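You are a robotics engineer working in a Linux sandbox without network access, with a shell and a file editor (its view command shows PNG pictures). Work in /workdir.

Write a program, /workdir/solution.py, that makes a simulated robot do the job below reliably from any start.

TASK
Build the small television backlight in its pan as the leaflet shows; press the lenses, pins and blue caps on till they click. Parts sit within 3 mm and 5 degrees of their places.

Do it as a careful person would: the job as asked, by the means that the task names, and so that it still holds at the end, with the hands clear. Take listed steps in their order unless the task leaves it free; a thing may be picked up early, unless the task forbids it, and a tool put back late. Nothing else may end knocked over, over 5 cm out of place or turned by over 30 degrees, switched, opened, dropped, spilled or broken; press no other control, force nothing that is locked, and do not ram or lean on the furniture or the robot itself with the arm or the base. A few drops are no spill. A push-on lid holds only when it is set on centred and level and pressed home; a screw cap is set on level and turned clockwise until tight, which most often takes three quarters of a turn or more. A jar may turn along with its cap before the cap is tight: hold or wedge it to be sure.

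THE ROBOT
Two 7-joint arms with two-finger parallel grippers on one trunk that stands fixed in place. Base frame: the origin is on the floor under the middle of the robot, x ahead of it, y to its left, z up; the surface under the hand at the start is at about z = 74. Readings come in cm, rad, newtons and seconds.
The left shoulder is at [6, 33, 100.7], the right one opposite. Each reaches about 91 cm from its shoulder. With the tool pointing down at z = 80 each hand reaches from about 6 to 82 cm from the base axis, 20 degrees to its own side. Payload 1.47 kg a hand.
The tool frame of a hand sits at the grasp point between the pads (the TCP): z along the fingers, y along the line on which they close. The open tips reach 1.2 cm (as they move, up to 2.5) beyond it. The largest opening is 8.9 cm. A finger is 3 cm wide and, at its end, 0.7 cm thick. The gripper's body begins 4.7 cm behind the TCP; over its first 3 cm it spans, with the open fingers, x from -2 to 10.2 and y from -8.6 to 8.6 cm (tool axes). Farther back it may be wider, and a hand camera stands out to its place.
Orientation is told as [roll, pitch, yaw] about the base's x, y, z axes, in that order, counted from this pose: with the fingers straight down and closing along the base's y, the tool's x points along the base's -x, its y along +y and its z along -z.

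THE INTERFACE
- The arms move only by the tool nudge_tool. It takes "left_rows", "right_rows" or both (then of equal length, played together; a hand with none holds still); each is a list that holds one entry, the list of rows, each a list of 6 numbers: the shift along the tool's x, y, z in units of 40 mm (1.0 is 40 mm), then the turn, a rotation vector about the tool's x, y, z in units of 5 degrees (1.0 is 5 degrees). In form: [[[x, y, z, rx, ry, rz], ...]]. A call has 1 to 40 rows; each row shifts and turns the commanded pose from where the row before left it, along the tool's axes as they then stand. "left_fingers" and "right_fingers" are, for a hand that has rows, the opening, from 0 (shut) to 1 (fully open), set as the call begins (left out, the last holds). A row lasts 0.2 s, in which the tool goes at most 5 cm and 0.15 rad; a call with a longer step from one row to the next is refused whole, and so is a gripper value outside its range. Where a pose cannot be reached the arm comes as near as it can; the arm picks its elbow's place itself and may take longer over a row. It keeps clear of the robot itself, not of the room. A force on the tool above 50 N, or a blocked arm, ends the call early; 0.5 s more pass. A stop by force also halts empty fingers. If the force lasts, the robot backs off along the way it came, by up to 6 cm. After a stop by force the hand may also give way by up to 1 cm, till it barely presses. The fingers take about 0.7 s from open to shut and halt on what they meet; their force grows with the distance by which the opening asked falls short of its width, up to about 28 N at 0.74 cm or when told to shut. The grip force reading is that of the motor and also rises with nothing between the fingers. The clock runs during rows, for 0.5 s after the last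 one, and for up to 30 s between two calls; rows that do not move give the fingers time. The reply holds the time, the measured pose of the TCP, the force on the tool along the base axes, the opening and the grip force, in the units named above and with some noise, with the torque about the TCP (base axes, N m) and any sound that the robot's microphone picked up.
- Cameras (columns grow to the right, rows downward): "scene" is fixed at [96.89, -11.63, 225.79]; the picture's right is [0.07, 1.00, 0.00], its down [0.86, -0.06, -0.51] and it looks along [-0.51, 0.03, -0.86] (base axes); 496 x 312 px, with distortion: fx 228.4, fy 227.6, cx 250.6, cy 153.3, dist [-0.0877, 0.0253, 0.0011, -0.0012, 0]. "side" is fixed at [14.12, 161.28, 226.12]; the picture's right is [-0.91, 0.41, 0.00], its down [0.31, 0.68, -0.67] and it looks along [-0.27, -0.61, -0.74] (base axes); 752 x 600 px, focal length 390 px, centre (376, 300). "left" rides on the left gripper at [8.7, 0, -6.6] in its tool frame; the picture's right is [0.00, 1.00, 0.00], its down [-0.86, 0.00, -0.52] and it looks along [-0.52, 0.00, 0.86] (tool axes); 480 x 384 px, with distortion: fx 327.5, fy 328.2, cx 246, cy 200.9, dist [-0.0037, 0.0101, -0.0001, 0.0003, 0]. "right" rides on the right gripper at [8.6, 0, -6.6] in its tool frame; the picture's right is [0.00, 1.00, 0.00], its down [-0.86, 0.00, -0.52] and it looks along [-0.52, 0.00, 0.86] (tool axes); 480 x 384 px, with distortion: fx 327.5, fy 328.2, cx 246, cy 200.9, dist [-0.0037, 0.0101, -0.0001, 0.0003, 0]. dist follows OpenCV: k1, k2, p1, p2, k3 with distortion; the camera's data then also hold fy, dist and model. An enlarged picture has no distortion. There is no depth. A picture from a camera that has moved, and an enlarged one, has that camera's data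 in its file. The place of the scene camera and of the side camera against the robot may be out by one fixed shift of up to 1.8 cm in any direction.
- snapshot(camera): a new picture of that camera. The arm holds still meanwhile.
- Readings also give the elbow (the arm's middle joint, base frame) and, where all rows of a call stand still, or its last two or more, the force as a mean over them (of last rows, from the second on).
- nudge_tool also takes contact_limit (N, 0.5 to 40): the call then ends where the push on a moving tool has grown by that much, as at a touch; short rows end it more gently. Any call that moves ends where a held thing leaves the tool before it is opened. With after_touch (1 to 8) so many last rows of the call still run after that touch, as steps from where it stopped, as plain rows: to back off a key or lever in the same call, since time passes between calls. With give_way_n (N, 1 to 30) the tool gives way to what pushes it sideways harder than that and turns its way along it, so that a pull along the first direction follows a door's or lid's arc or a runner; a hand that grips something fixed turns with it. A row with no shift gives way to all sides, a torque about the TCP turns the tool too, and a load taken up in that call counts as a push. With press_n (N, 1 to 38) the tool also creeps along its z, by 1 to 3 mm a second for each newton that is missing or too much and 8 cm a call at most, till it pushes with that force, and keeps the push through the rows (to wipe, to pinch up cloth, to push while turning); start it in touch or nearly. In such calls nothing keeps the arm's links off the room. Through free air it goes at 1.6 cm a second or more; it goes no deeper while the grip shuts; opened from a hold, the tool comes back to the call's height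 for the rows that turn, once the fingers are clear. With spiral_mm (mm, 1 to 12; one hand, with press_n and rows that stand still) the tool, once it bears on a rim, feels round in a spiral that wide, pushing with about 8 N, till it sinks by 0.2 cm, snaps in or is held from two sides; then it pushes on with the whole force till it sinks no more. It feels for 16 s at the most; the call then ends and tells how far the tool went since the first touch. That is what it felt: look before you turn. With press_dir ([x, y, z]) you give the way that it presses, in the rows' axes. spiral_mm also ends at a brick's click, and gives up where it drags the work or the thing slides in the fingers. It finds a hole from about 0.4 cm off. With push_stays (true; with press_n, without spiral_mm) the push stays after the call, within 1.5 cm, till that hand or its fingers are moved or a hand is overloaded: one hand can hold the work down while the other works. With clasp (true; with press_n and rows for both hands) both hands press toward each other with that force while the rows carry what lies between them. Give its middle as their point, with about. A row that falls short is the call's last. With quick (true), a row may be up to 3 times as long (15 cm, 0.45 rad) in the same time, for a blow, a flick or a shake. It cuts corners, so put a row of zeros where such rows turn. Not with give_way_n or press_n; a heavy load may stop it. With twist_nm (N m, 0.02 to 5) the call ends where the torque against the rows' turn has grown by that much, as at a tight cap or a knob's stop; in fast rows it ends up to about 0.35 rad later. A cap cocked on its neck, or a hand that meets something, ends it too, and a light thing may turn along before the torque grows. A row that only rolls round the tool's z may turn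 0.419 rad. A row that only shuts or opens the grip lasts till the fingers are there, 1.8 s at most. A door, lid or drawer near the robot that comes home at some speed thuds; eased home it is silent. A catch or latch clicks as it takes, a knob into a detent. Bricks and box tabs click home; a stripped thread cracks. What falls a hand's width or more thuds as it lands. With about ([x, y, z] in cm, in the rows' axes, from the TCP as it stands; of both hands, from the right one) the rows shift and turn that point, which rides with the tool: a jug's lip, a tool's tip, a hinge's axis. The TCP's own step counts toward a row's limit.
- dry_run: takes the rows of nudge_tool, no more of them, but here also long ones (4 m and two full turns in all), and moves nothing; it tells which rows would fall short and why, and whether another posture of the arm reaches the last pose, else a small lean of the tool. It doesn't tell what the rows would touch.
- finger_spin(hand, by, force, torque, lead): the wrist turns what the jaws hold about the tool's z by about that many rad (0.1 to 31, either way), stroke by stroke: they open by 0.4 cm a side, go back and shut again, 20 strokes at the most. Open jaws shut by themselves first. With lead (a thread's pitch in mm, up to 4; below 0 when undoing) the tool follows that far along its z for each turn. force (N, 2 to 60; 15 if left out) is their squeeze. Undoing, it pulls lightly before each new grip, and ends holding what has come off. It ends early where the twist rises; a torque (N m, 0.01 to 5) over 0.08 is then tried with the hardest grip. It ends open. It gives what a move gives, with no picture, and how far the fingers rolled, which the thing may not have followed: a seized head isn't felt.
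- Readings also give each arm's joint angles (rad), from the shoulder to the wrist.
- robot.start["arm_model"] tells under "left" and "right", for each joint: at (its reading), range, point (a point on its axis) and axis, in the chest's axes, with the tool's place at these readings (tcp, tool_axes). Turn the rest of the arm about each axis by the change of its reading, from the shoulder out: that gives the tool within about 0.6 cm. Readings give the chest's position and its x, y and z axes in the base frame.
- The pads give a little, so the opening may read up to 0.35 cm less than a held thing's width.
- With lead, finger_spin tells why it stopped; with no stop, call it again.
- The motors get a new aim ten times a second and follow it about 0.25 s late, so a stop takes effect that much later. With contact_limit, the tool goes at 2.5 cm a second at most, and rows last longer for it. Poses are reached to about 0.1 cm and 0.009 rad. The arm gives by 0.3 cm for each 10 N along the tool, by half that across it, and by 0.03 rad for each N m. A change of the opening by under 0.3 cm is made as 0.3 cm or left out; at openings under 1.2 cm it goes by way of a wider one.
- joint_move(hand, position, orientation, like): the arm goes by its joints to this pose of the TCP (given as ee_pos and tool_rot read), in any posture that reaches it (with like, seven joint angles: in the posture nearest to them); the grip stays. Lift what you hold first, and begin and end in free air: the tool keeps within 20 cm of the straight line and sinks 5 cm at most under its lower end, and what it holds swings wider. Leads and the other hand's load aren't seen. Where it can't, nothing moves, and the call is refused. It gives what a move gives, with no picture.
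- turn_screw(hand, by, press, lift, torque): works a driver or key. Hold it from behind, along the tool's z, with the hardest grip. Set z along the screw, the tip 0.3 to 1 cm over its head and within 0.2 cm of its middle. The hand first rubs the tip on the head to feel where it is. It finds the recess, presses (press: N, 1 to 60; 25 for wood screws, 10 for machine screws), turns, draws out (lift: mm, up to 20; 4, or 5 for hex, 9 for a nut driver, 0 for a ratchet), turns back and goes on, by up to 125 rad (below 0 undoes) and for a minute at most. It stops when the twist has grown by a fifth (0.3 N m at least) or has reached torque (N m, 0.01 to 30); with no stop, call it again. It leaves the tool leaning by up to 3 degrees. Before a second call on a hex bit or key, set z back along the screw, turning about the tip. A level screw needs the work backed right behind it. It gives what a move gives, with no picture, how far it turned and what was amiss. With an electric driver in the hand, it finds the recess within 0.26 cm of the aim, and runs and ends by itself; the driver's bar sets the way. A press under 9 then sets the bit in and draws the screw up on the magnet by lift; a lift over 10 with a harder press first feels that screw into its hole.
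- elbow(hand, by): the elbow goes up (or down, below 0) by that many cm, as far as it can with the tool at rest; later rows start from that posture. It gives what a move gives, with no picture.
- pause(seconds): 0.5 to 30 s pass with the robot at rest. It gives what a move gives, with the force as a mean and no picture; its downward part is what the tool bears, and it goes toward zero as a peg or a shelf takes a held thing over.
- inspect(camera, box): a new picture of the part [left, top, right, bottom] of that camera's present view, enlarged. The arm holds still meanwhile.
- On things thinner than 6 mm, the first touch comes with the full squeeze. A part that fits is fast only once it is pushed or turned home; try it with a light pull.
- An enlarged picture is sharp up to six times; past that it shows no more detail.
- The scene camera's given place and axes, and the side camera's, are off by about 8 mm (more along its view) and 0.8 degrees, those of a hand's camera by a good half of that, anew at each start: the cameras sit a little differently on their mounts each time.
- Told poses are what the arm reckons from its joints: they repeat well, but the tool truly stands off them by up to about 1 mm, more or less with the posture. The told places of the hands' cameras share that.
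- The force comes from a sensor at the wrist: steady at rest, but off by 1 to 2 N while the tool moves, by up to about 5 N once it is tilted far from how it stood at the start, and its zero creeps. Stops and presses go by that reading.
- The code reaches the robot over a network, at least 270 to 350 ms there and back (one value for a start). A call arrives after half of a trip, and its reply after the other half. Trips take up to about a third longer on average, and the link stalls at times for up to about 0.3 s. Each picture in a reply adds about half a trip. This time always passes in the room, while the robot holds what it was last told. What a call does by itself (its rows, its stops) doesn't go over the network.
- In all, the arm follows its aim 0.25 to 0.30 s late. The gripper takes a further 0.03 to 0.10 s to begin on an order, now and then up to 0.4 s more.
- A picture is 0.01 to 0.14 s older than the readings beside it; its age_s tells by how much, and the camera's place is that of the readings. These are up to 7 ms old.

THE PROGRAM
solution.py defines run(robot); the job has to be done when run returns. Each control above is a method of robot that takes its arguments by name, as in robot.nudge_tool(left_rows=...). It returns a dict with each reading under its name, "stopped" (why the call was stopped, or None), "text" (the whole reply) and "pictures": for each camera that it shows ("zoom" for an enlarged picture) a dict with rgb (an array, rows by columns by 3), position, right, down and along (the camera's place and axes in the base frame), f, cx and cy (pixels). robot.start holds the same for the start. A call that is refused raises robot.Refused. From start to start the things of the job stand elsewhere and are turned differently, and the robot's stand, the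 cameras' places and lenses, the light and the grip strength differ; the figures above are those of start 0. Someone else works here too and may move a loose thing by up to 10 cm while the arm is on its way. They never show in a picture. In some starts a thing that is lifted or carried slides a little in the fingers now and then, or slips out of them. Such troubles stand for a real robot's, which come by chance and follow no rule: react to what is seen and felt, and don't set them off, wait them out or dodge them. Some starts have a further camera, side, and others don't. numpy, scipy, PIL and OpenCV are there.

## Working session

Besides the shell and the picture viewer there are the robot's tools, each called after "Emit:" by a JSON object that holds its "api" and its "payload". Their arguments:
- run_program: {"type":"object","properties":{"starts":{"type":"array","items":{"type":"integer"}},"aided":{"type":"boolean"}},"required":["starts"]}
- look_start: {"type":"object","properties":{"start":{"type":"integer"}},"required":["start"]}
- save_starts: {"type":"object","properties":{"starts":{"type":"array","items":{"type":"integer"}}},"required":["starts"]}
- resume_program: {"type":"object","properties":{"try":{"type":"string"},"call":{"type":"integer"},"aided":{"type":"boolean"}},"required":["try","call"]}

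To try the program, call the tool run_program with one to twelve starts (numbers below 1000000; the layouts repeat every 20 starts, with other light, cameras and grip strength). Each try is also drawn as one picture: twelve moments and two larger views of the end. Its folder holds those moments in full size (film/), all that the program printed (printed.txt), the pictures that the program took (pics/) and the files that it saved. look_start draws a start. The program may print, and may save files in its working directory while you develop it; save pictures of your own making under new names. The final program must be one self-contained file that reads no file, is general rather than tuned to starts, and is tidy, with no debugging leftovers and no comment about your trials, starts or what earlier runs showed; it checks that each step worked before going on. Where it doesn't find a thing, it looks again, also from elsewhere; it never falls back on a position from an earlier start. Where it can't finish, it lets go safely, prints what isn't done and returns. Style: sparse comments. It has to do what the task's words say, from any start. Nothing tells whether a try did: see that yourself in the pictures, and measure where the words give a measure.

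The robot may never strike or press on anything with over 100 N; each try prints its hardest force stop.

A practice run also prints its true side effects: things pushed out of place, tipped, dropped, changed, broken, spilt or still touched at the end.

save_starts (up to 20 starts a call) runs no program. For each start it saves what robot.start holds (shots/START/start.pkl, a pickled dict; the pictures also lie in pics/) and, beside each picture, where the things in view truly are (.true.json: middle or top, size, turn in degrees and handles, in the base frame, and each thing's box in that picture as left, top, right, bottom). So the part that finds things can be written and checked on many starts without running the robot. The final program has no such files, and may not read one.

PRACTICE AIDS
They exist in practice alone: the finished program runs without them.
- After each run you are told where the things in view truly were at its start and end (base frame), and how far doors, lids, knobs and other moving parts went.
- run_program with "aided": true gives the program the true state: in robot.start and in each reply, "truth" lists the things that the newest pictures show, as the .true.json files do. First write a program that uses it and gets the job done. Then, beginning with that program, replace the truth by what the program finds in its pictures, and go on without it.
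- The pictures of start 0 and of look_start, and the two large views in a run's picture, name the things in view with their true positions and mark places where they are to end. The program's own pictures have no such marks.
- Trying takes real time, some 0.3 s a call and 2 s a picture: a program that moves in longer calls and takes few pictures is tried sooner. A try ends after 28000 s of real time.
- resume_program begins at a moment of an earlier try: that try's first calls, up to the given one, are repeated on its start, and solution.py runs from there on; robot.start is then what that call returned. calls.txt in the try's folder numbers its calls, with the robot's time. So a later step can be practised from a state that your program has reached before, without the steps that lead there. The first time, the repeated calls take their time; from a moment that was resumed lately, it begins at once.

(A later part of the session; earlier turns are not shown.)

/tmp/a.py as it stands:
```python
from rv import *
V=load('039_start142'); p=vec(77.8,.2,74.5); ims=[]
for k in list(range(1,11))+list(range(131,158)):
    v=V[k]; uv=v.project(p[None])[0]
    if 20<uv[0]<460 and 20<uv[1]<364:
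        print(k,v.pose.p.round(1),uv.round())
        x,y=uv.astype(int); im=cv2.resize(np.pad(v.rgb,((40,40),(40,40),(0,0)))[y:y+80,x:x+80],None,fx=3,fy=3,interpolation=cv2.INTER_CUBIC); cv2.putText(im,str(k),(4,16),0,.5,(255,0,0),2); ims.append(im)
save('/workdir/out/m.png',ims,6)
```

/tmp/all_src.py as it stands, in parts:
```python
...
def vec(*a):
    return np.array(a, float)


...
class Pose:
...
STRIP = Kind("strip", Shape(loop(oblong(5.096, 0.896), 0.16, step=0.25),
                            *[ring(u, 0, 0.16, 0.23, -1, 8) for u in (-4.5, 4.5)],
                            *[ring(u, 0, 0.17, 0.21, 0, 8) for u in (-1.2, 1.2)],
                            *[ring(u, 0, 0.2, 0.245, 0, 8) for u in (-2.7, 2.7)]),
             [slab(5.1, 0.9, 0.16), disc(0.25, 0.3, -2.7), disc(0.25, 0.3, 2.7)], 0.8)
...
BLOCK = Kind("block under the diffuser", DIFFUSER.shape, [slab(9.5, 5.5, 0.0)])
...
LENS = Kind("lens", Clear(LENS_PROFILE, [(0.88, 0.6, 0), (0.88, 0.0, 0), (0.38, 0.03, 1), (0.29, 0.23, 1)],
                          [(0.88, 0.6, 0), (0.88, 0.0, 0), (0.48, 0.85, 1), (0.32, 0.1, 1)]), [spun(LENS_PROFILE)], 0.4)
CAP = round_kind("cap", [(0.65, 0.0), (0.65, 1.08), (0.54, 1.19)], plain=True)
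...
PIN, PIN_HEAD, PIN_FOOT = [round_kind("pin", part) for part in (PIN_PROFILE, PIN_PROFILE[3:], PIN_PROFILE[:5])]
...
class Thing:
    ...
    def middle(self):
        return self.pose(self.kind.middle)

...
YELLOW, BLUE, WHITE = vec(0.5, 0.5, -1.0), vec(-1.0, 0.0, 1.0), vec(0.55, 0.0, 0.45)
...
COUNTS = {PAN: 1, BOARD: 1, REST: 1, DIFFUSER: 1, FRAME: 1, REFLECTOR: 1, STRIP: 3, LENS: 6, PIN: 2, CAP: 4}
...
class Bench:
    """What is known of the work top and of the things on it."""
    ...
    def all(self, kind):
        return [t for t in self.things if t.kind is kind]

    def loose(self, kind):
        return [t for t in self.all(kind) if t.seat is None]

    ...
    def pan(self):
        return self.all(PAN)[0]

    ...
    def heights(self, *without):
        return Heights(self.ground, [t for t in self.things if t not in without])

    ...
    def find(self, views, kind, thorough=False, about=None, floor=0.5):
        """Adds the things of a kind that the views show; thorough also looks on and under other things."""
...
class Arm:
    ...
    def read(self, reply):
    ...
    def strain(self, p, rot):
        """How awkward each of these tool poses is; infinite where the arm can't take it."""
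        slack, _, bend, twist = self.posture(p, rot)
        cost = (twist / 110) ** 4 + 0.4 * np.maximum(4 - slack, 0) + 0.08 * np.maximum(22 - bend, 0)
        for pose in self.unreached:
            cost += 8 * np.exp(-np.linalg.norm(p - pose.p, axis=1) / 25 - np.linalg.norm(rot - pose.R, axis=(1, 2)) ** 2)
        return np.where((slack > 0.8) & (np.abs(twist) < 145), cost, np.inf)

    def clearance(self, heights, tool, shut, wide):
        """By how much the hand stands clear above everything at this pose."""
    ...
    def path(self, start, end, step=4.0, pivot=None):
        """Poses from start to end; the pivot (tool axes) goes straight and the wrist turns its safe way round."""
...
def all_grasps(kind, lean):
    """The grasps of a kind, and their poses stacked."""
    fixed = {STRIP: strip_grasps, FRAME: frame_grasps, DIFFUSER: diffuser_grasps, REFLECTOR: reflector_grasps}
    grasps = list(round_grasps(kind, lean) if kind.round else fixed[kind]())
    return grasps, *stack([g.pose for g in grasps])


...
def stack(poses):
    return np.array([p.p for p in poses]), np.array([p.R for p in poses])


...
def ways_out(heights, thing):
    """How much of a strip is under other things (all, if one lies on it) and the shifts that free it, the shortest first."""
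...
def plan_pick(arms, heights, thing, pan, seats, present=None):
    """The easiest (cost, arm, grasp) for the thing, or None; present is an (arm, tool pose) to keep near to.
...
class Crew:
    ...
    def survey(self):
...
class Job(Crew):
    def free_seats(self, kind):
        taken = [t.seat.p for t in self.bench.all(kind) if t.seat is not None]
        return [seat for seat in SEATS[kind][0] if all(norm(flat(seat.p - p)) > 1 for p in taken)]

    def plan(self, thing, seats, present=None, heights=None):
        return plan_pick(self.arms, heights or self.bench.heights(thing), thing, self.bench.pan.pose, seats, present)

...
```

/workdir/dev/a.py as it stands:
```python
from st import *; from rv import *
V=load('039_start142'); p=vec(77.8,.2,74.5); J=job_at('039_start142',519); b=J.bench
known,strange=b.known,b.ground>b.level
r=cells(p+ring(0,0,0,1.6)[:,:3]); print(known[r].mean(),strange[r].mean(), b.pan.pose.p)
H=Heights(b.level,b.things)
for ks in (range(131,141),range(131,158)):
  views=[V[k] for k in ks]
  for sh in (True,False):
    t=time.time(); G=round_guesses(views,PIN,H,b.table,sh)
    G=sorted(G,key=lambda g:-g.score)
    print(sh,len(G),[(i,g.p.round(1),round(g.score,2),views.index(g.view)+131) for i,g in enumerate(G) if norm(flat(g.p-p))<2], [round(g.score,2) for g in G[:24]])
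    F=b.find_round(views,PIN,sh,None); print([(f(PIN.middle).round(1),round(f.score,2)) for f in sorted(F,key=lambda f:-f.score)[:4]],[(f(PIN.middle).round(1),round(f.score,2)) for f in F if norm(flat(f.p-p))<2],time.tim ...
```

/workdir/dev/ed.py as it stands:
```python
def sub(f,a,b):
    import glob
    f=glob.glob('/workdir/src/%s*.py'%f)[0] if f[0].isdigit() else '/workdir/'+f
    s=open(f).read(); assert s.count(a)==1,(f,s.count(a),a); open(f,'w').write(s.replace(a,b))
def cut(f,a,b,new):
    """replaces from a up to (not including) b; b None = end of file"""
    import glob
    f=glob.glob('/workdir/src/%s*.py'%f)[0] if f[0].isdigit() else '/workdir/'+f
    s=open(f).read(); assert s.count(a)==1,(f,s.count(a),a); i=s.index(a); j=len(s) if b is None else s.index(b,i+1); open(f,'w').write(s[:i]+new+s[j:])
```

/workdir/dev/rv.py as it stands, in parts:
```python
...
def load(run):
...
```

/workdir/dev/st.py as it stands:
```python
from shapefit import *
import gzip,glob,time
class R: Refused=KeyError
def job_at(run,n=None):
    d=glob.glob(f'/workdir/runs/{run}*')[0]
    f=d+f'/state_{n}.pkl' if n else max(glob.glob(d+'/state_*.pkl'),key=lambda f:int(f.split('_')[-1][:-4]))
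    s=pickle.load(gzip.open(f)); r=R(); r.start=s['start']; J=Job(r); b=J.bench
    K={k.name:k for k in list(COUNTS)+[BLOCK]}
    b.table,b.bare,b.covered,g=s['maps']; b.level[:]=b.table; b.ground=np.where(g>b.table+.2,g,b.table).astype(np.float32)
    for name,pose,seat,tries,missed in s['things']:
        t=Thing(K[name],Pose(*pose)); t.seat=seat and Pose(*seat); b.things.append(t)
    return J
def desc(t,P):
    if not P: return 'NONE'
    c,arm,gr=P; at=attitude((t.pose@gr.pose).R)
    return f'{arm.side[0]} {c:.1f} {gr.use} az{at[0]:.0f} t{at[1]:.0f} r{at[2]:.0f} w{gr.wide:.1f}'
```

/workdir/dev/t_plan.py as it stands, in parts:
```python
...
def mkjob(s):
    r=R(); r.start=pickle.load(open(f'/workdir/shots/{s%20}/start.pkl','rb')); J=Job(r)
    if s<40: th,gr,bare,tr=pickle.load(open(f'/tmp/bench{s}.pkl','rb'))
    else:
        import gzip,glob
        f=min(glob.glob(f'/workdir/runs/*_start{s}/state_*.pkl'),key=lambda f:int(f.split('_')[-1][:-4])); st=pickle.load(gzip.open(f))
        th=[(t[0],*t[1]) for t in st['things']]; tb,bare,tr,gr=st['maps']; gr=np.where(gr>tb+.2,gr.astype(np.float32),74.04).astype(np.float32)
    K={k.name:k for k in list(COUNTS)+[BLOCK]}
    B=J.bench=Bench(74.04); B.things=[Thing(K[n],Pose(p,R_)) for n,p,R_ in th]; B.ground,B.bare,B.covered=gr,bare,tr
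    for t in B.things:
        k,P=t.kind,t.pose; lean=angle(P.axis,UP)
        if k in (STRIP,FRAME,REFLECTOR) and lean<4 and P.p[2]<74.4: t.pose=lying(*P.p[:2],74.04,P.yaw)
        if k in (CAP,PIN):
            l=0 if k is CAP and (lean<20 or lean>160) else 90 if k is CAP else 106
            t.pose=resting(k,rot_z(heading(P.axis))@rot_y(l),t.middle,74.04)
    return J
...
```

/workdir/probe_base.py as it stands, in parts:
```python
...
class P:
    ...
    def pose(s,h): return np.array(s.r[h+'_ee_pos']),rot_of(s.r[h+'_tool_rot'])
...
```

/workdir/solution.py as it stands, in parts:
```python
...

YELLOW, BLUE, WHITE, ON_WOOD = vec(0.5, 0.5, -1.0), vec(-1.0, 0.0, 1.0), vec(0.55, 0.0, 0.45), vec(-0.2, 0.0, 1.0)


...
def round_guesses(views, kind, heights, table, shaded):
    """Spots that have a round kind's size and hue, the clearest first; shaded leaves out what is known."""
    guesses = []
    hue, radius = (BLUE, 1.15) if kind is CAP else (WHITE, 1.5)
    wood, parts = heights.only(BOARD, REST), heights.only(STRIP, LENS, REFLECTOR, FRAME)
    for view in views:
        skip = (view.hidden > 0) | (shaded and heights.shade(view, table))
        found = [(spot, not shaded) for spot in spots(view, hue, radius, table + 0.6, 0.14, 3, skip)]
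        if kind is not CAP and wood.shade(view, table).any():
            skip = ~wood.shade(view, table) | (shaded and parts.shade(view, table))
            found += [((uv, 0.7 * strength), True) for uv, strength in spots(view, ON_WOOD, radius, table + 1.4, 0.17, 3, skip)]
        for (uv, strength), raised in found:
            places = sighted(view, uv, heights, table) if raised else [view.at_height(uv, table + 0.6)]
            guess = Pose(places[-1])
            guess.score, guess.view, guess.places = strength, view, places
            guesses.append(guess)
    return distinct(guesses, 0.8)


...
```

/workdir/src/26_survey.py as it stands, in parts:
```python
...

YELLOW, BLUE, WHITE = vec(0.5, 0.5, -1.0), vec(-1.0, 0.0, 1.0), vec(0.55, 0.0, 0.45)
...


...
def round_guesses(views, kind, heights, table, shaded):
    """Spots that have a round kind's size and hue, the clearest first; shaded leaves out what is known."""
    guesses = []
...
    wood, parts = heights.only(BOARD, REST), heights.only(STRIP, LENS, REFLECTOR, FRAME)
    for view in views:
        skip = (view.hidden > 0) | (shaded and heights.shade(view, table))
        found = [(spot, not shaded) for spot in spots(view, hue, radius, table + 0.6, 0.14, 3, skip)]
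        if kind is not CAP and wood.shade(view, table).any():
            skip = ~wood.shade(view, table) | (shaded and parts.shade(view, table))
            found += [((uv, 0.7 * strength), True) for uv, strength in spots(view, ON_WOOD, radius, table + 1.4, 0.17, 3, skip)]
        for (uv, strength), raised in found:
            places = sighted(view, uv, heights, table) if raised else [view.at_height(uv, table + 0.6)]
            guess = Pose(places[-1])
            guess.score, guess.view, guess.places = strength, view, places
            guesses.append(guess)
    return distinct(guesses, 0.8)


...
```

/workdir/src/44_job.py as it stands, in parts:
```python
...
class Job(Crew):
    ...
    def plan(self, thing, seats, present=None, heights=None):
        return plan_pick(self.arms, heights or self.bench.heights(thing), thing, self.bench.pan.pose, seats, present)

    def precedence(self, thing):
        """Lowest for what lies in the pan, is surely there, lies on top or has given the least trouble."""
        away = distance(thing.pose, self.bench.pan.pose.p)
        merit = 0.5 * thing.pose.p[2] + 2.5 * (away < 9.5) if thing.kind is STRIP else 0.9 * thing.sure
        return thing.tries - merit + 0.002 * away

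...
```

```bash
cd /workdir/dev && python3 - <<'E'
from ed import *
sub('26','''    hue, radius = (BLUE, 1.15) if kind is CAP else (WHITE, 1.5)
''','''    hue, radius = {CAP: (BLUE, 1.15), PIN: (CREAM, 1.5), LENS: (WHITE, 1.5)}[kind]
''')
sub('26','''YELLOW, BLUE, WHITE, ON_WOOD = vec(0.5, 0.5, -1.0), vec(-1.0, 0.0, 1.0), vec(0.55, 0.0, 0.45), vec(-0.2, 0.0, 1.0)
''','''YELLOW, BLUE, WHITE = vec(0.5, 0.5, -1.0), vec(-1.0, 0.0, 1.0), vec(0.55, 0.0, 0.45)
CREAM, ON_WOOD = vec(1.25, -0.6, -0.1), vec(-0.2, 0.0, 1.0)
''')
E
OMP_NUM_THREADS=1 python3 a.py
```

```text
1.0 0.0 [69.726 -5.96  74.   ]
True 14 [(1, array([77.9,  0.3, 74.6]), 0.32, 135)] [0.36, 0.32, 0.28, 0.24, 0.24, 0.24, 0.24, 0.23, 0.23, 0.23, 0.2, 0.18, 0.16, 0.14]
[(array([77.5,  0.2, 74.7]), np.float64(0.61)), (array([ 58.4, -19.7,  74.6]), np.float64(0.33)), (array([ 48.9, -19.5,  74.3]), np.float64(0.21)), (array([60.7,  7.2, 73.3]), np.float64(0.2))] [(array([77.5,  0.2, 74.7]), np.float64(0.61))] 3.3501694202423096
False 19 [(2, array([78.1,  0.3, 74.6]), 0.29, 135)] [0.35, 0.32, 0.29, 0.28, 0.26, 0.24, 0.24, 0.24, 0.24, 0.23, 0.23, 0.23, 0.21, 0.2, 0.19, 0.19, 0.18, 0.16, 0.14]
[(array([77.6,  0.2, 74.2]), np.float64(0.52)), (array([75.6,  5.2, 77.3]), 0.5), (array([ 74.4, -14.4,  75.4]), 0.48), (array([73.4,  5.2, 77.3]), 0.48)] [(array([77.6,  0.2, 74.2]), np.float64(0.52))] 6.81869912147522
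True 36 [(5, array([77.9,  0. , 74.6]), 0.32, 146)] [0.41, 0.39, 0.36, 0.33, 0.32, 0.32, 0.3, 0.28, 0.28, 0.25, 0.25, 0.24, 0.24, 0.24, 0.24, 0.23, 0.23, 0.23, 0.22, 0.21, 0.21, 0.2, 0.19, 0.18]
[(array([77.6,  0.2, 74.7]), np.float64(0.61)), (array([ 58.4, -18.6,  74.5]), np.float64(0.37)), (array([ 58.1, -19.1,  75. ]), np.float64(0.33)), (array([ 58.7, -19.5,  73.7]), np.float64(0.31))] [(array([77.6,  0.2, 74.7]), np.float64(0.61))] 10.862812995910645
False 54 [(8, array([78.1,  0.3, 74.6]), 0.35, 147)] [0.51, 0.5, 0.46, 0.41, 0.39, 0.36, 0.35, 0.35, 0.35, 0.33, 0.33, 0.32, 0.32, 0.3, 0.29, 0.28, 0.26, 0.25, 0.24, 0.24, 0.24, 0.24, 0.24, 0.23]
[(array([77.6,  0.2, 74.5]), np.float64(0.58)), (array([ 74.4, -14.4,  75.4]), 0.49), (array([74.4,  2.6, 75.4]), 0.48), (array([75.4,  5.2, 77.3]), 0.47)] [(array([77.6,  0.2, 74.5]), np.float64(0.58))] 14.04761815071106
```

```bash
cd /workdir/dev && cat > t_pin.py <<'E'
from shapefit import *
import time,sys
g=globals(); K={k.name:k for k in list(COUNTS)+[BLOCK]}
for s in map(int,sys.argv[1:]):
    V,T=survey(s,g); V=[v for v in V if v.tag=='survey']; t0=time.time()
    B=Bench(74.04); th,B.ground,B.bare,B.covered=pickle.load(open(f'/tmp/bench{s}.pkl','rb'))
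    B.things=[Thing(K[n],Pose(p,R)) for n,p,R in th if n not in('pin','cap')]
    B.find(V,PIN)
    print(s,[(t.middle.round(1).tolist(),round(float(t.pose.score),2)) for t in B.all(PIN)],'old',[(Pose(p,R)(PIN.middle)).round(1).tolist() for n,p,R in th if n=='pin'],round(time.time()-t0),flush=True)
E
(OMP_NUM_THREADS=1 nohup python3 t_pin.py $(seq 20 39) > /tmp/t_pin.log 2>&1 &)
cat > a.py <<'E'
from st import *
import shapefit as S
M=pickle.load(open('/workdir/runs/039_start151/measured.pkl','rb'))
for n in (50,56,62):
    J=job_at('039_start151',n); b=J.bench; seats=J.free_seats(STRIP)
    for t in b.loose(STRIP):
        H=b.heights(t); print(n,t.pose.p,t.pose.R[2],'ways',ways_out(H,t)[0],desc(t,J.plan(t,seats)))
        grasps,p,rot=all_grasps(STRIP,0); out=[]
        for g in grasps:
            if g.use!='fit' or not g.thin: continue
            tool=t.pose@g.pose
            if tool.R[2,2]>-.55 or tool.R[2,0]<-.6 or not np.isfinite(J.arms[0].strain(*stack([tool]))[0]): continue
            out.append((J.arms[0].clearance(H,tool,g.width,g.wide),g.cost,g.pose.p[0],g.wide))
        print('   ',np.round(sorted(out)[::-1][:4],2).tolist())
for m in M[1:5]: print(m[1],m[3] and (m[3][0],m[3][1][2]),m[4])
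E
OMP_NUM_THREADS=1 python3 a.py
```

```text
50 [58.591  4.074 74.955] [-0.109  0.241  0.964] ways 0.0 l 4.1 fit az9 t22 r15 w2.7
    [[0.01, 3.24, -2.38, 2.25], [0.0, 7.79, -5.59, 2.7], [0.0, 10.86, -4.67, 2.7], [0.0, 7.29, -5.24, 2.7]]
50 [58.587  5.504 74.86 ] [-0.114  0.224  0.968] ways 0.0 NONE
    [[-0.75, 4.06, 3.99, 2.7], [-0.75, 4.99, 3.33, 2.7], [-0.76, 7.79, 5.59, 2.7], [-0.76, 7.29, 5.24, 2.7]]
56 [58.683  4.041 74.602] [-0.098  0.058  0.993] ways 0.0 NONE
    [[-0.65, 4.48, 2.99, 2.25], [-0.65, 2.33, 1.41, 2.25], [-0.65, 5.4, 2.33, 2.25], [-0.65, 5.48, 4.99, 2.25]]
56 [58.587  5.504 74.86 ] [-0.114  0.224  0.968] ways 0.0 r 23.1 shift az17 t22 r-5 w2.7
    [[-0.43, 10.6, -4.01, 2.25], [-0.43, 11.53, -4.67, 2.25], [-0.43, 8.46, -5.59, 2.25], [-0.43, 7.96, -5.24, 2.25]]
62 [58.683  4.041 74.602] [-0.098  0.058  0.993] ways 0.0 NONE
    [[-0.48, 2.58, -2.41, 2.25], [-0.48, 2.08, -2.76, 2.25], [-0.48, 4.73, -3.99, 2.25], [-0.48, 1.58, -3.12, 2.25]]
62 [58.597  5.536 74.734] [-0.101  0.147  0.984] ways 0.0 NONE
    [[-0.46, 6.48, -1.01, 2.25], [-0.46, 7.4, -1.67, 2.25], [-0.46, 3.83, -2.24, 2.25], [-0.46, 2.33, -1.41, 2.25]]
[17, 18] (array([58.689,  4.054, 74.701]), array([-0.094,  0.21 ,  0.973])) ([58.6, 4.1, 74.8], 11, -75.0)
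[17, 18, 19] (array([58.683,  4.041, 74.602]), array([-0.098,  0.058,  0.993])) ([58.6, 4.1, 74.8], 11, -75.0)
[20, 21] (array([58.597,  5.536, 74.734]), array([-0.101,  0.147,  0.984])) ([58.6, 5.5, 74.8], 9, -77.0)
[22, 23] None ([58.7, 5.6, 74.8], 10, -77.0)
```

```bash
cd /workdir && python3 - <<'E'
import sys; sys.path.insert(0,'dev')
from ed import *
sub('44','''        return plan_pick(self.arms, heights or self.bench.heights(thing), thing, self.bench.pan.pose, seats, present)
''','''        """Strips that lie against each other can't be told apart by height: at a second try the fingers feel their way."""
        bench = self.bench
        plan = plan_pick(self.arms, heights or bench.heights(thing), thing, bench.pan.pose, seats, present)
        if not plan and not heights and thing.kind is STRIP and thing.tries:
            return self.plan(thing, seats, present, bench.heights(thing, *bench.loose(STRIP)))
        return plan
''')
sub('44','merit = 0.5 * thing.pose.p[2] + 2.5 * (away < 9.5) if','merit = 0.5 * thing.pose.p[2] + thing.pose.score + 2.5 * (away < 9.5) if')
E
grep -n "score" src/10_geometry.py; for s in 156 142 148; do echo == $s; grep -v "^ *(pic" runs/039_start$s/printed.txt | awk '/pick lens/{exit} {print}' | grep -E "pick strip|drag|strip:|short|checkpoint|TRUE|^ *strip |level|set down" | cut -c1-150; done
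```

```text
76:    score = 1.0
== 156
## checkpoint 23 t 40 done 0
      strip 0.77 2 [72.35  6.71 74.31] 3.8561907786196032
      level 0.6 [72.32  6.69 74.18]
      TRUE ([72.5, 6.7, 74.6], 3, -97.0)
   pick strip left fit 2.1 [70.2  7.  76.9] [-7. 29. -0.]
      short 0.14 True width 1.80 [0.2 0.  4.3]
## checkpoint 51 t 122 done 1
      strip 0.91 2 [64.15  7.1  73.95] 0.975092464746343
      level 0.88 [64.14  7.11 74.  ]
      strip 0.8 2 [64.14  7.11 73.97] 0.9447223595129393
      level 0.78 [64.14  7.11 74.  ]
   pick strip left fit 25.7 [64.   1.9 76.7] [-91.  22.   0.]
      short 0.27 True width 0.00 [-2.3  0.3  6.1]
strip: the fingers didn't close on it
## checkpoint 72 t 167 done 1
      strip 0.89 2 [ 48.84 -25.42  74.17] 1.1599492394464204
      level 0.64 [ 48.81 -25.37  74.  ]
   pick strip right fit 4.0 [ 48.9 -25.6  76.7] [-68.  22.   0.]
      short 0.23 True width 1.76 [-0.7 -0.3  4.3]
## checkpoint 98 t 213 done 2
      strip 0.2 0 [64.4   7.17 74.57] 33.89556758222563
      level 0.14 [64.21  7.26 74.  ]
      TRUE ([65.0, 7.1, 74.2], 0, 1.0)
strip: it isn't where it was seen
## checkpoint 111 t 235 done 2
      strip 0.92 2 [64.88  7.19 74.02] 2.1582321064387795
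      level 0.91 [64.89  7.19 74.  ]
strip: there is no room for the fingers
## checkpoint 115 t 246 done 2
   drag strip left [64.95  6.63 76.99] [-83.67  20.     0.  ] [63.61  9.34 74.15] 0
      strip 0.52 0 [64.34  9.18 73.86] 0.536735375610231
      level 0.41 [64.31  9.2  74.  ]
      TRUE ([64.3, 8.5, 74.2], 0, 1.0)
strip: it isn't where it was seen
## checkpoint 136 t 309 done 2
      strip 0.91 2 [64.2   8.56 73.9 ] 1.3552693484019436
      level 0.88 [64.2   8.54 74.  ]
strip: there is no room for the fingers
## checkpoint 143 t 330 done 2
   drag strip right [64.52  9.01 76.99] [55.52 20.   -0.  ] [64.01 12.54 74.15] 0
      strip 0.91 2 [64.28 11.77 73.86] 0.8360329386928518
      level 0.74 [64.26 11.79 74.  ]
strip: there is no room for the fingers
## checkpoint 155 t 386 done 2
   drag strip right [64.58 12.24 76.99] [57.53 20.   -0.  ] [63.   13.92 74.15] 0
      strip 0.87 2 [63.27 13.61 73.94] 1.9864116201526063
      level 0.81 [63.26 13.64 74.  ]
   pick strip right fit 2.6 [63.3 11.9 76.7] [91. 22. -0.]
      short 0.24 True width 0.00 [ 1.5 -0.2  5.2]
strip: the fingers didn't close on it
## checkpoint 175 t 449 done 2
      strip 0.93 2 [62.8  13.81 74.  ] 2.1755477192967305
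      level 0.92 [62.8  13.82 74.  ]
      strip 0.76 2 [62.8  13.81 74.  ] 1.8705259693348624
      level 0.75 [62.8  13.82 74.  ]
      strip 0.75 2 [62.83 13.82 73.99] 7.806355975154414
      level 0.73 [62.81 13.83 74.  ]
   pick strip left fit 5.7 [63.  18.4 76.7] [-92.  37.   0.]
      short 0.26 True width 0.00 [-0.7  0.   0.9]
strip: the fingers didn't close on it
## checkpoint 192 t 482 done 2
      strip 0.93 2 [62.91 13.77 73.91] 1.560854562519177
      level 0.83 [62.9  13.79 74.  ]
   pick strip left fit 6.7 [63.  15.9 76.8] [-92.  29.   0.]
      short 0.21 True width 1.76 [-1.2  0.2  4.6]
## checkpoint 215 t 522 done 3
== 142
## checkpoint 23 t 38 done 0
      strip 0.86 2 [ 54.   -15.01  74.68] 2.572765732949946
      level 0.83 [ 54.   -15.01  74.71]
      TRUE ([54.2, -15.1, 75.0], 0, 32.0)
   pick strip left fit 3.9 [ 53.4 -14.1  77.5] [-59.  29.   0.]
      short 0.25 True width 1.80 [-2.8  0.7  4.2]
## checkpoint 52 t 121 done 1
      strip 0.91 2 [ 53.05 -35.2   74.56] 6.910402149872997
      level 0.45 [ 53.   -35.19  74.91]
      TRUE ([53.3, -35.3, 74.8], 7, 91.0)
   pick strip right fit 1.5 [ 51.6 -35.3  77.5] [ 1. 15.  1.]
      short -0.14 False width 1.80 [-0.7 -0.6  0.7]
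## checkpoint 76 t 166 done 2
      strip 0.85 2 [79.8  -9.07 73.75] 1.5961027269456276
      level 0.8 [79.81 -9.12 74.  ]
strip: there is no room for the fingers
## checkpoint 80 t 172 done 2
   drag strip right [80.34 -8.94 76.99] [17.94 20.   -0.  ] [ 80.29 -16.1   74.15] 0
      strip 0.88 2 [ 80.55 -14.83  73.71] 1.4254070460179513
      level 0.77 [ 80.56 -14.89  74.  ]
      TRUE ([80.8, -14.9, 74.2], 0, -176.0)
strip: there is no room for the fingers
## checkpoint 91 t 214 done 2
   drag strip right [ 81.37 -14.78  76.36] [ 3.67 20.    0.  ] [ 78.78 -18.41  74.21] -25
      strip 0.77 2 [ 79.16 -17.69  73.65] 0.8896966261017367
      level 0.55 [ 79.15 -17.76  74.  ]
   pick strip right fit 3.7 [ 78.3 -20.7  76.8] [75. 29. -1.]
      short 0.22 True width 0.00 [-1.3 -1.5  5.6]
strip: the fingers didn't close on it
## checkpoint 111 t 270 done 2
      strip 0.94 2 [ 79.92 -17.97  73.9 ] 1.3001080612595053
      level 0.82 [ 79.9  -17.97  74.  ]
   pick strip right fit 6.6 [ 79.5 -20.   76.8] [78. 29.  0.]
      short 0.18 True width 1.77 [-2.2 -0.9  5.7]
strip: it slipped out of the fingers
         (nudge_tool 168: ['right hand out of reach, approached as far as the arm can: row 14 (row 14: joint 1 at its end (1 is at the shoulder); shor
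         (nudge_tool 169: ['right hand out of reach, approached as far as the arm can: row 1 (row 1: joint 1 at its end (1 is at the shoulder); short 
## checkpoint 190 t 416 done 2
      strip 0.74 0 [69.45 -5.69 74.75] 2.9271551497481476
      level 0.63 [69.59 -5.47 74.69]
      TRUE ([69.7, -5.5, 74.8], 177, -30.0)
      strip 0.62 0 [69.45 -5.69 74.75] 2.8875466835229053
      level 0.64 [69.58 -5.48 74.69]
      TRUE ([69.7, -5.5, 74.8], 177, -30.0)
   pick strip right shift 17.2 [68.9 -6.7 77.4] [60. 29. -0.]
      short 0.27 True width 0.00 [-1.9 -1.6  5.2]
strip: the fingers didn't close on it
## checkpoint 216 t 489 done 2
      strip 0.32 0 [69.58 -4.22 74.63] 0.3301581122755865
      level 0.32 [69.48 -4.33 74.71]
      TRUE ([70.6, -6.0, 74.7], 180, -36.0)
strip: it isn't where it was seen
## checkpoint 227 t 500 done 2
      strip 0.64 0 [70.42 -6.02 74.65] 3.760390587824248
      level 0.74 [70.42 -6.03 74.69]
   pick strip right shift 18.0 [68.  -9.3 77.3] [54. 29. -0.]
      short 0.05 True width 1.80 [-1.  -2.   5.1]
   set down [ 55.88 -39.74  76.94] [75.   29.51 -0.12] 179.99988540334746
## checkpoint 245 t 538 done 2
      strip 0.73 0 [ 57.06 -35.34  74.12] 1.8568666884028353
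      level 0.88 [ 57.04 -35.39  74.14]
   pick strip right turn 9.1 [ 56.1 -38.9  76.9] [-105.  -28.    0.]
      short 0.07 True width 1.80 [-0.9 -0.7  4.8]
   set down [ 67.46 -45.28  81.27] [-90.  84.  -0.] 67.92472034185231
## checkpoint 263 t 576 done 2
      strip 0.93 2 [ 67.3  -45.76  73.78] 0.5207048173093437
      level 0.83 [ 67.31 -45.74  74.  ]
      strip 0.67 2 [ 67.31 -45.76  73.82] 0.8381333606293426
      level 0.61 [ 67.32 -45.75  74.  ]
   pick strip right fit 2.7 [ 67.3 -43.6  76.8] [-90.  29.   0.]
      short 0.15 True width 1.77 [-1.3  0.8  3.9]
## checkpoint 293 t 633 done 3
== 148
## checkpoint 25 t 41 done 0
      strip 0.9 2 [ 63.22 -17.29  75.06] 27.363549671396466
      level 0.51 [ 63.17 -17.33  74.82]
   pick strip left shift 25.3 [ 63.2 -12.2  77.4] [-117.   43.   25.]
      short -0.15 False width 1.80 [ 0.4 -0.3 -0.1]
   set down [ 52.51 -33.1   76.59] [-15.    44.21 -12.7 ] 0.00011459665254114654
## checkpoint 46 t 114 done 0
      strip 0.9 2 [ 56.85 -35.38  73.98] 1.369793404378336
      level 0.89 [ 56.85 -35.38  74.  ]
   pick strip right fit 3.0 [ 54.9 -34.5  76.8] [-24.  29.  -0.]
      short 0.20 True width 1.77 [-0.1  1.   5.6]
strip: it slipped out of the fingers
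## checkpoint 74 t 158 done 0
      strip 0.78 2 [ 74.02 -18.08  74.31] 3.505405507729292
      level 0.77 [ 74.01 -18.08  74.3 ]
strip: there is no room for the fingers
## checkpoint 78 t 168 done 0
strip: it has been prised up
## checkpoint 101 t 217 done 0
      strip 0.81 2 [ 76.13 -20.04  74.72] 15.31070831101543
      level 0.44 [ 76.2  -20.11  74.3 ]
      strip 0.79 2 [ 76.12 -20.05  74.72] 15.2561569251203
      level 0.43 [ 76.09 -20.05  74.55]
   pick strip right fit 7.6 [ 76.4 -20.7  77.4] [14. 26. 17.]
      short 0.28 True width 1.80 [-0.9 -0.8  5. ]
## checkpoint 129 t 268 done 1
      strip 0.79 2 [ 66.98 -53.17  74.38] 6.627153348975437
      level 0.47 [ 66.94 -53.18  74.91]
   pick strip right fit 2.2 [ 65.9 -54.   77.2] [48. 34. -5.]
      short -0.11 True width 1.80 [-0.4  2.   4.2]
strip: it slipped out of the fingers
## checkpoint 149 t 300 done 1
      strip 0.13 0 [ 65.28 -57.03  74.73] 27.18324573286394
      level 0.13 [ 65.23 -57.23  74.08]
      TRUE ([65.3, -58.5, 74.2], 0, 100.0)
strip: it isn't where it was seen
## checkpoint 159 t 316 done 1
      strip 0.93 2 [ 70.07 -39.08  74.5 ] 7.976511688864982
      level 0.5 [ 70.1  -39.14  74.  ]
   pick strip right fit 2.3 [ 70.  -38.8  77.3] [46. 24. -7.]
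      short -0.20 True width 1.80 [-1.2  1.8  3.8]
## checkpoint 183 t 363 done 2
      strip 0.91 2 [ 65.31 -58.44  73.88] 2.033803015733876
      level 0.78 [ 65.31 -58.43  74.  ]
strip: there is no room for the fingers
## checkpoint 187 t 368 done 2
      level 0.77 [ 64.3  -53.37  74.  ]
      short -0.02 False width 1.60 [-0.9  0.4  1.1]
   set down [ 65.9  -52.61  76.73] [-0.    0.11  0.17] 0.00011459347208369784
      strip 0.92 2 [ 65.27 -58.47  73.96] 2.058391500286728
      level 0.88 [ 65.27 -58.46  74.  ]
   pick strip right fit 2.3 [ 63.2 -58.8  76.8] [10. 29.  0.]
      short 0.21 True width 1.77 [-1.5  1.6  5.8]
strip: it slipped out of the fingers
## checkpoint 226 t 431 done 2
      strip 0.78 2 [ 75.09 -29.3   75.  ] 26.21300614154305
      level 0.42 [ 75.06 -29.26  74.55]
   pick strip right shift 19.3 [ 72.9 -29.2  77.2] [-0. 30. -2.]
      short 0.16 True width 1.19 [-1.4  1.3  3.8]
strip: the fingers didn't close on it
## checkpoint 238 t 454 done 2
      strip 0.82 2 [ 75.15 -29.27  74.72] 4.693211008472915
      level 0.75 [ 75.08 -29.24  74.55]
      TRUE ([75.1, -29.4, 74.9], 0, 90.0)
   pick strip right fit 3.2 [ 75.3 -29.2  77.3] [-0. 22. -0.]
      short 0.04 True width 1.80 [-2.5  0.4  5. ]
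## checkpoint 261 t 493 done 3
```

```bash
cd /workdir && cat /tmp/t_pin.log | cut -c1-170; cat > dev/thin.py <<'E'
import glob,re,numpy as np
rows=[]
for d in sorted(glob.glob('/workdir/runs/0[23]*')):
    if int(d.split('/')[-1][:3])<27: continue
    try: L=[l for l in open(d+'/printed.txt').read().split('\n') if '(pic' not in l]
    except: continue
    for i,l in enumerate(L):
        m=re.match(r'\s+pick strip (\w+) (\w+) [\d.]+ \[(.*?)\] \[(.*?)\]',l)
        if m:
            p=np.array(m[3].split(),float); a=np.array(m[4].split(),float)
            s=next((x for x in L[i+1:i+5] if 'short' in x and 'width' in x),None)
            if not s: continue
            n=re.match(r'\s+short (\S+) (\w+) width (\S+) \[(.*?)\]',s); f=np.array(n[4].split(),float)
            if p[2]<76.95 and abs(a[2])<2:
                sh=np.array([6,33 if m[1]=='left' else -33]); b=np.degrees(np.arctan2(*(p[:2]-sh)[::-1])); r=np.hypot(*(p[:2]-sh))
                y=np.array([-np.sin(np.radians(a[0])),np.cos(np.radians(a[0]))])
                rows.append((float(n[3])>1.5,float(n[1]),d[-12:],m[1][0],a[1],round((a[0]-b+180)%360-180),round(r),f[2],round(f[:2]@y,1),n[2]))
for r in sorted(rows): print(*r)
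E
python3 dev/thin.py
```

```text
20 [([69.4, -1.1, 74.7], 0.74), ([76.9, -1.1, 74.7], 0.72)] old [[69.3, -1.1, 74.6], [76.9, -1.1, 74.7]] 5
21 [([59.8, -1.0, 74.5], 0.81), ([59.2, 21.5, 74.6], 0.8)] old [[59.2, 21.5, 74.6], [59.9, -1.0, 74.5]] 6
22 [([47.1, 1.3, 74.5], 0.77)] old [[47.1, 1.3, 74.5]] 5
23 [([48.6, 36.5, 73.6], 0.9), ([50.0, 13.7, 74.9], 0.68)] old [[48.6, 36.5, 73.6], [50.0, 13.8, 74.8]] 7
24 [([48.8, 6.6, 74.7], 0.81), ([84.5, -1.6, 74.8], 0.8)] old [[48.8, 6.6, 74.7], [84.5, -1.6, 74.8]] 7
25 [([47.9, 24.9, 74.6], 0.83), ([49.9, 2.7, 74.7], 0.79)] old [[47.9, 24.9, 74.6], [49.9, 2.7, 74.7]] 6
26 [([67.0, -13.0, 74.6], 0.84), ([64.6, -11.9, 74.6], 0.8)] old [[67.0, -13.0, 74.5], [64.6, -11.9, 74.6]] 7
False 0.16 032_start117 l 29.0 10 71 4.2 0.2 True
False 0.18 /034_start76 l 29.0 -70 63 2.8 -0.6 True
False 0.22 039_start142 r 29.0 65 73 5.6 0.9 True
False 0.24 039_start156 r 22.0 53 73 5.2 -1.5 True
False 0.26 /034_start76 r 22.0 56 70 5.4 0.7 True
False 0.26 039_start156 l 37.0 -78 59 0.9 -0.7 True
False 0.27 039_start156 l 22.0 -63 66 6.1 -2.3 True
False 0.3 036_start127 r 22.0 8 67 3.5 -0.9 True
False 0.33 039_start151 l 9.0 38 64 3.4 0.9 True
True -0.1 032_start118 l 29.0 44 66 0.2 -2.2 False
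True -0.03 032_start114 l -28.0 -41 54 4.1 0.5 True
True -0.03 032_start114 l 29.0 46 77 2.4 0.3 False
True -0.01 032_start114 r -28.0 39 52 3.7 3.2 True
True 0.01 036_start122 r -28.0 76 52 6.1 2.7 True
True 0.02 /027_start83 r -28.0 109 62 3.4 -0.2 True
True 0.02 036_start136 l 29.0 14 69 3.7 0.1 True
True 0.03 /027_start83 r -28.0 123 60 5.9 2.4 True
True 0.04 /027_start83 r 29.0 -70 63 5.1 -1.5 True
True 0.04 036_start120 l 29.0 -17 70 3.9 -0.8 True
True 0.04 036_start126 r -28.0 -43 59 5.4 0.1 True
True 0.04 036_start130 r -28.0 147 42 7.6 0.5 True
True 0.05 /027_start83 r -28.0 109 62 5.5 1.4 True
True 0.07 /027_start63 r -28.0 125 52 5.7 2.2 True
True 0.07 039_start142 r -28.0 -98 50 4.8 -0.7 True
True 0.08 /027_start89 r -28.0 -134 55 6.0 -0.4 True
True 0.11 031_start109 r 15.0 20 52 5.5 2.3 True
True 0.11 032_start118 r 29.0 43 50 7.2 2.7 True
True 0.12 036_start134 r 15.0 14 47 7.9 0.0 True
True 0.13 /027_start78 r -15.0 -28 41 8.2 0.7 True
True 0.13 039_start140 l 29.0 -17 70 4.4 -0.7 True
True 0.14 031_start109 r 29.0 46 48 6.9 2.6 True
True 0.14 032_start114 l 29.0 -44 50 6.6 -3.1 True
True 0.14 036_start125 r 29.0 85 51 4.6 1.8 True
True 0.14 039_start156 l 29.0 15 69 4.3 0.0 True
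True 0.15 /027_start71 r 15.0 -14 48 7.5 -0.1 True
True 0.15 /027_start89 r 22.0 59 52 4.3 2.0 True
True 0.15 /027_start89 r 29.0 30 51 6.6 1.4 True
True 0.15 031_start103 r 29.0 -43 53 7.2 -0.8 True
True 0.15 031_start106 r 22.0 -77 41 5.6 -0.8 True
True 0.15 036_start133 r 29.0 47 64 3.8 -0.3 True
True 0.15 039_start142 r 29.0 -80 62 3.9 -1.3 True
True 0.16 /027_start63 l 37.0 -28 79 2.7 -0.5 True
True 0.16 /027_start65 l 29.0 -34 74 2.9 0.5 True
True 0.16 /027_start73 r 29.0 48 64 4.3 1.4 True
True 0.16 /027_start76 r 15.0 -77 44 5.3 -0.4 True
True 0.16 /027_start78 r 29.0 -57 51 6.8 -1.6 True
True 0.16 /027_start83 r 29.0 90 52 4.3 1.4 True
True 0.16 031_start101 r 22.0 -73 50 3.3 -0.4 True
True 0.16 031_start105 l 37.0 -35 75 3.5 -1.4 True
True 0.16 032_start112 r 22.0 21 50 6.1 1.6 True
True 0.16 032_start116 r 29.0 56 69 0.3 0.8 True
True 0.16 032_start129 r 29.0 39 51 3.3 -0.9 True
True 0.17 /027_start65 r 29.0 85 51 4.1 -0.0 True
True 0.17 /027_start67 r 22.0 -56 53 4.7 -2.7 True
True 0.17 /027_start76 r 29.0 44 61 4.8 1.8 True
True 0.17 /027_start78 r 29.0 43 50 7.1 -0.2 True
True 0.17 /027_start89 r 22.0 76 55 5.9 0.7 True
True 0.17 /027_start89 r 22.0 83 56 4.0 0.6 True
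True 0.17 031_start100 r 22.0 -83 52 5.3 -1.4 True
True 0.17 031_start103 r 29.0 90 52 7.9 2.4 True
True 0.17 031_start108 r 29.0 -33 49 6.9 0.0 True
True 0.17 032_start116 r 22.0 -78 44 -0.3 0.4 True
True 0.17 032_start123 r 29.0 -42 53 6.7 -2.6 True
True 0.17 032_start123 r 29.0 90 52 -0.3 -0.1 True
True 0.17 032_start129 r 22.0 30 51 7.2 1.0 True
True 0.17 035_start113 r 29.0 -68 55 6.1 -1.6 True
True 0.17 036_start122 r 29.0 69 74 4.5 -0.6 True
True 0.17 036_start126 r 22.0 -77 41 4.7 1.9 True
True 0.17 036_start126 r 22.0 57 46 6.3 0.7 True
True 0.17 036_start130 r 29.0 75 59 4.5 -0.4 True
True 0.17 036_start130 r 29.0 107 53 7.1 0.7 True
True 0.18 /027_start63 r 29.0 -42 53 4.8 -1.0 True
True 0.18 /027_start83 r 29.0 -42 53 6.9 -2.0 True
True 0.18 /027_start83 r 29.0 95 60 6.3 2.1 True
True 0.18 031_start105 r 29.0 -63 48 4.8 0.7 True
True 0.18 032_start116 r 29.0 42 61 6.1 3.0 True
True 0.18 036_start125 l 37.0 -33 76 4.2 -0.5 True
True 0.18 036_start127 r 22.0 -56 53 5.7 -1.9 True
True 0.18 036_start136 r 15.0 -77 44 4.5 -1.9 True
True 0.18 039_start142 r 29.0 68 75 5.7 2.0 True
True 0.19 /027_start69 r 22.0 54 51 4.1 2.3 True
True 0.19 /027_start82 r 29.0 62 73 4.2 0.7 True
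True 0.19 031_start100 l 29.0 -17 70 3.9 -0.6 True
True 0.19 032_start113 r 29.0 48 64 4.8 1.4 True
True 0.19 032_start115 r 15.0 8 48 6.8 0.6 True
True 0.19 032_start124 r 22.0 -28 54 5.5 -1.0 True
True 0.19 036_start128 r 29.0 -23 49 6.9 -2.5 True
True 0.19 036_start131 r 22.0 -58 71 4.3 -0.0 True
True 0.19 036_start136 r 22.0 52 72 3.6 -0.0 True
True 0.19 039_start143 r 29.0 -42 53 6.4 -1.4 True
True 0.2 /027_start69 r 29.0 30 51 3.6 1.2 True
True 0.2 /027_start76 r 29.0 59 67 2.9 1.3 True
True 0.2 /034_start76 r 22.0 59 66 4.8 0.4 True
True 0.2 031_start105 r 29.0 84 51 6.2 1.0 True
True 0.2 031_start108 r 22.0 22 63 5.5 2.8 True
True 0.2 032_start117 r 22.0 -56 44 4.3 -0.5 True
True 0.2 036_start127 r 22.0 5 68 5.1 0.8 True
True 0.2 036_start130 r 22.0 -77 52 6.2 -1.1 True
True 0.2 039_start148 r 29.0 -22 49 5.6 0.9 True
True 0.21 /027_start67 r 22.0 8 66 5.0 0.6 True
True 0.21 036_start128 r 29.0 36 64 3.3 1.3 True
True 0.21 039_start148 r 29.0 34 63 5.8 1.8 True
True 0.21 039_start156 l 29.0 -75 60 4.6 -1.2 True
True 0.22 039_start147 r 22.0 -56 53 4.5 -0.3 True
True 0.23 031_start102 r 37.0 69 75 0.1 0.2 True
True 0.23 036_start122 r 29.0 -79 62 4.6 -1.9 True
True 0.23 039_start147 r 22.0 8 67 3.1 -0.9 True
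True 0.23 039_start156 r 22.0 -78 44 4.3 -0.8 True
True 0.25 032_start117 l 37.0 9 81 4.3 -0.5 True
True 0.25 039_start143 r 29.0 90 52 6.6 2.0 True
True 0.29 /027_start96 r 15.0 -77 44 3.5 0.2 True
True 0.3 /027_start63 r 29.0 90 52 3.4 -1.3 True
True 0.31 031_start107 r 22.0 -57 52 4.2 2.1 True
True 0.31 031_start107 r 22.0 8 66 4.9 -3.1 True
True 0.32 /027_start96 r 29.0 56 69 2.8 -0.2 True
```

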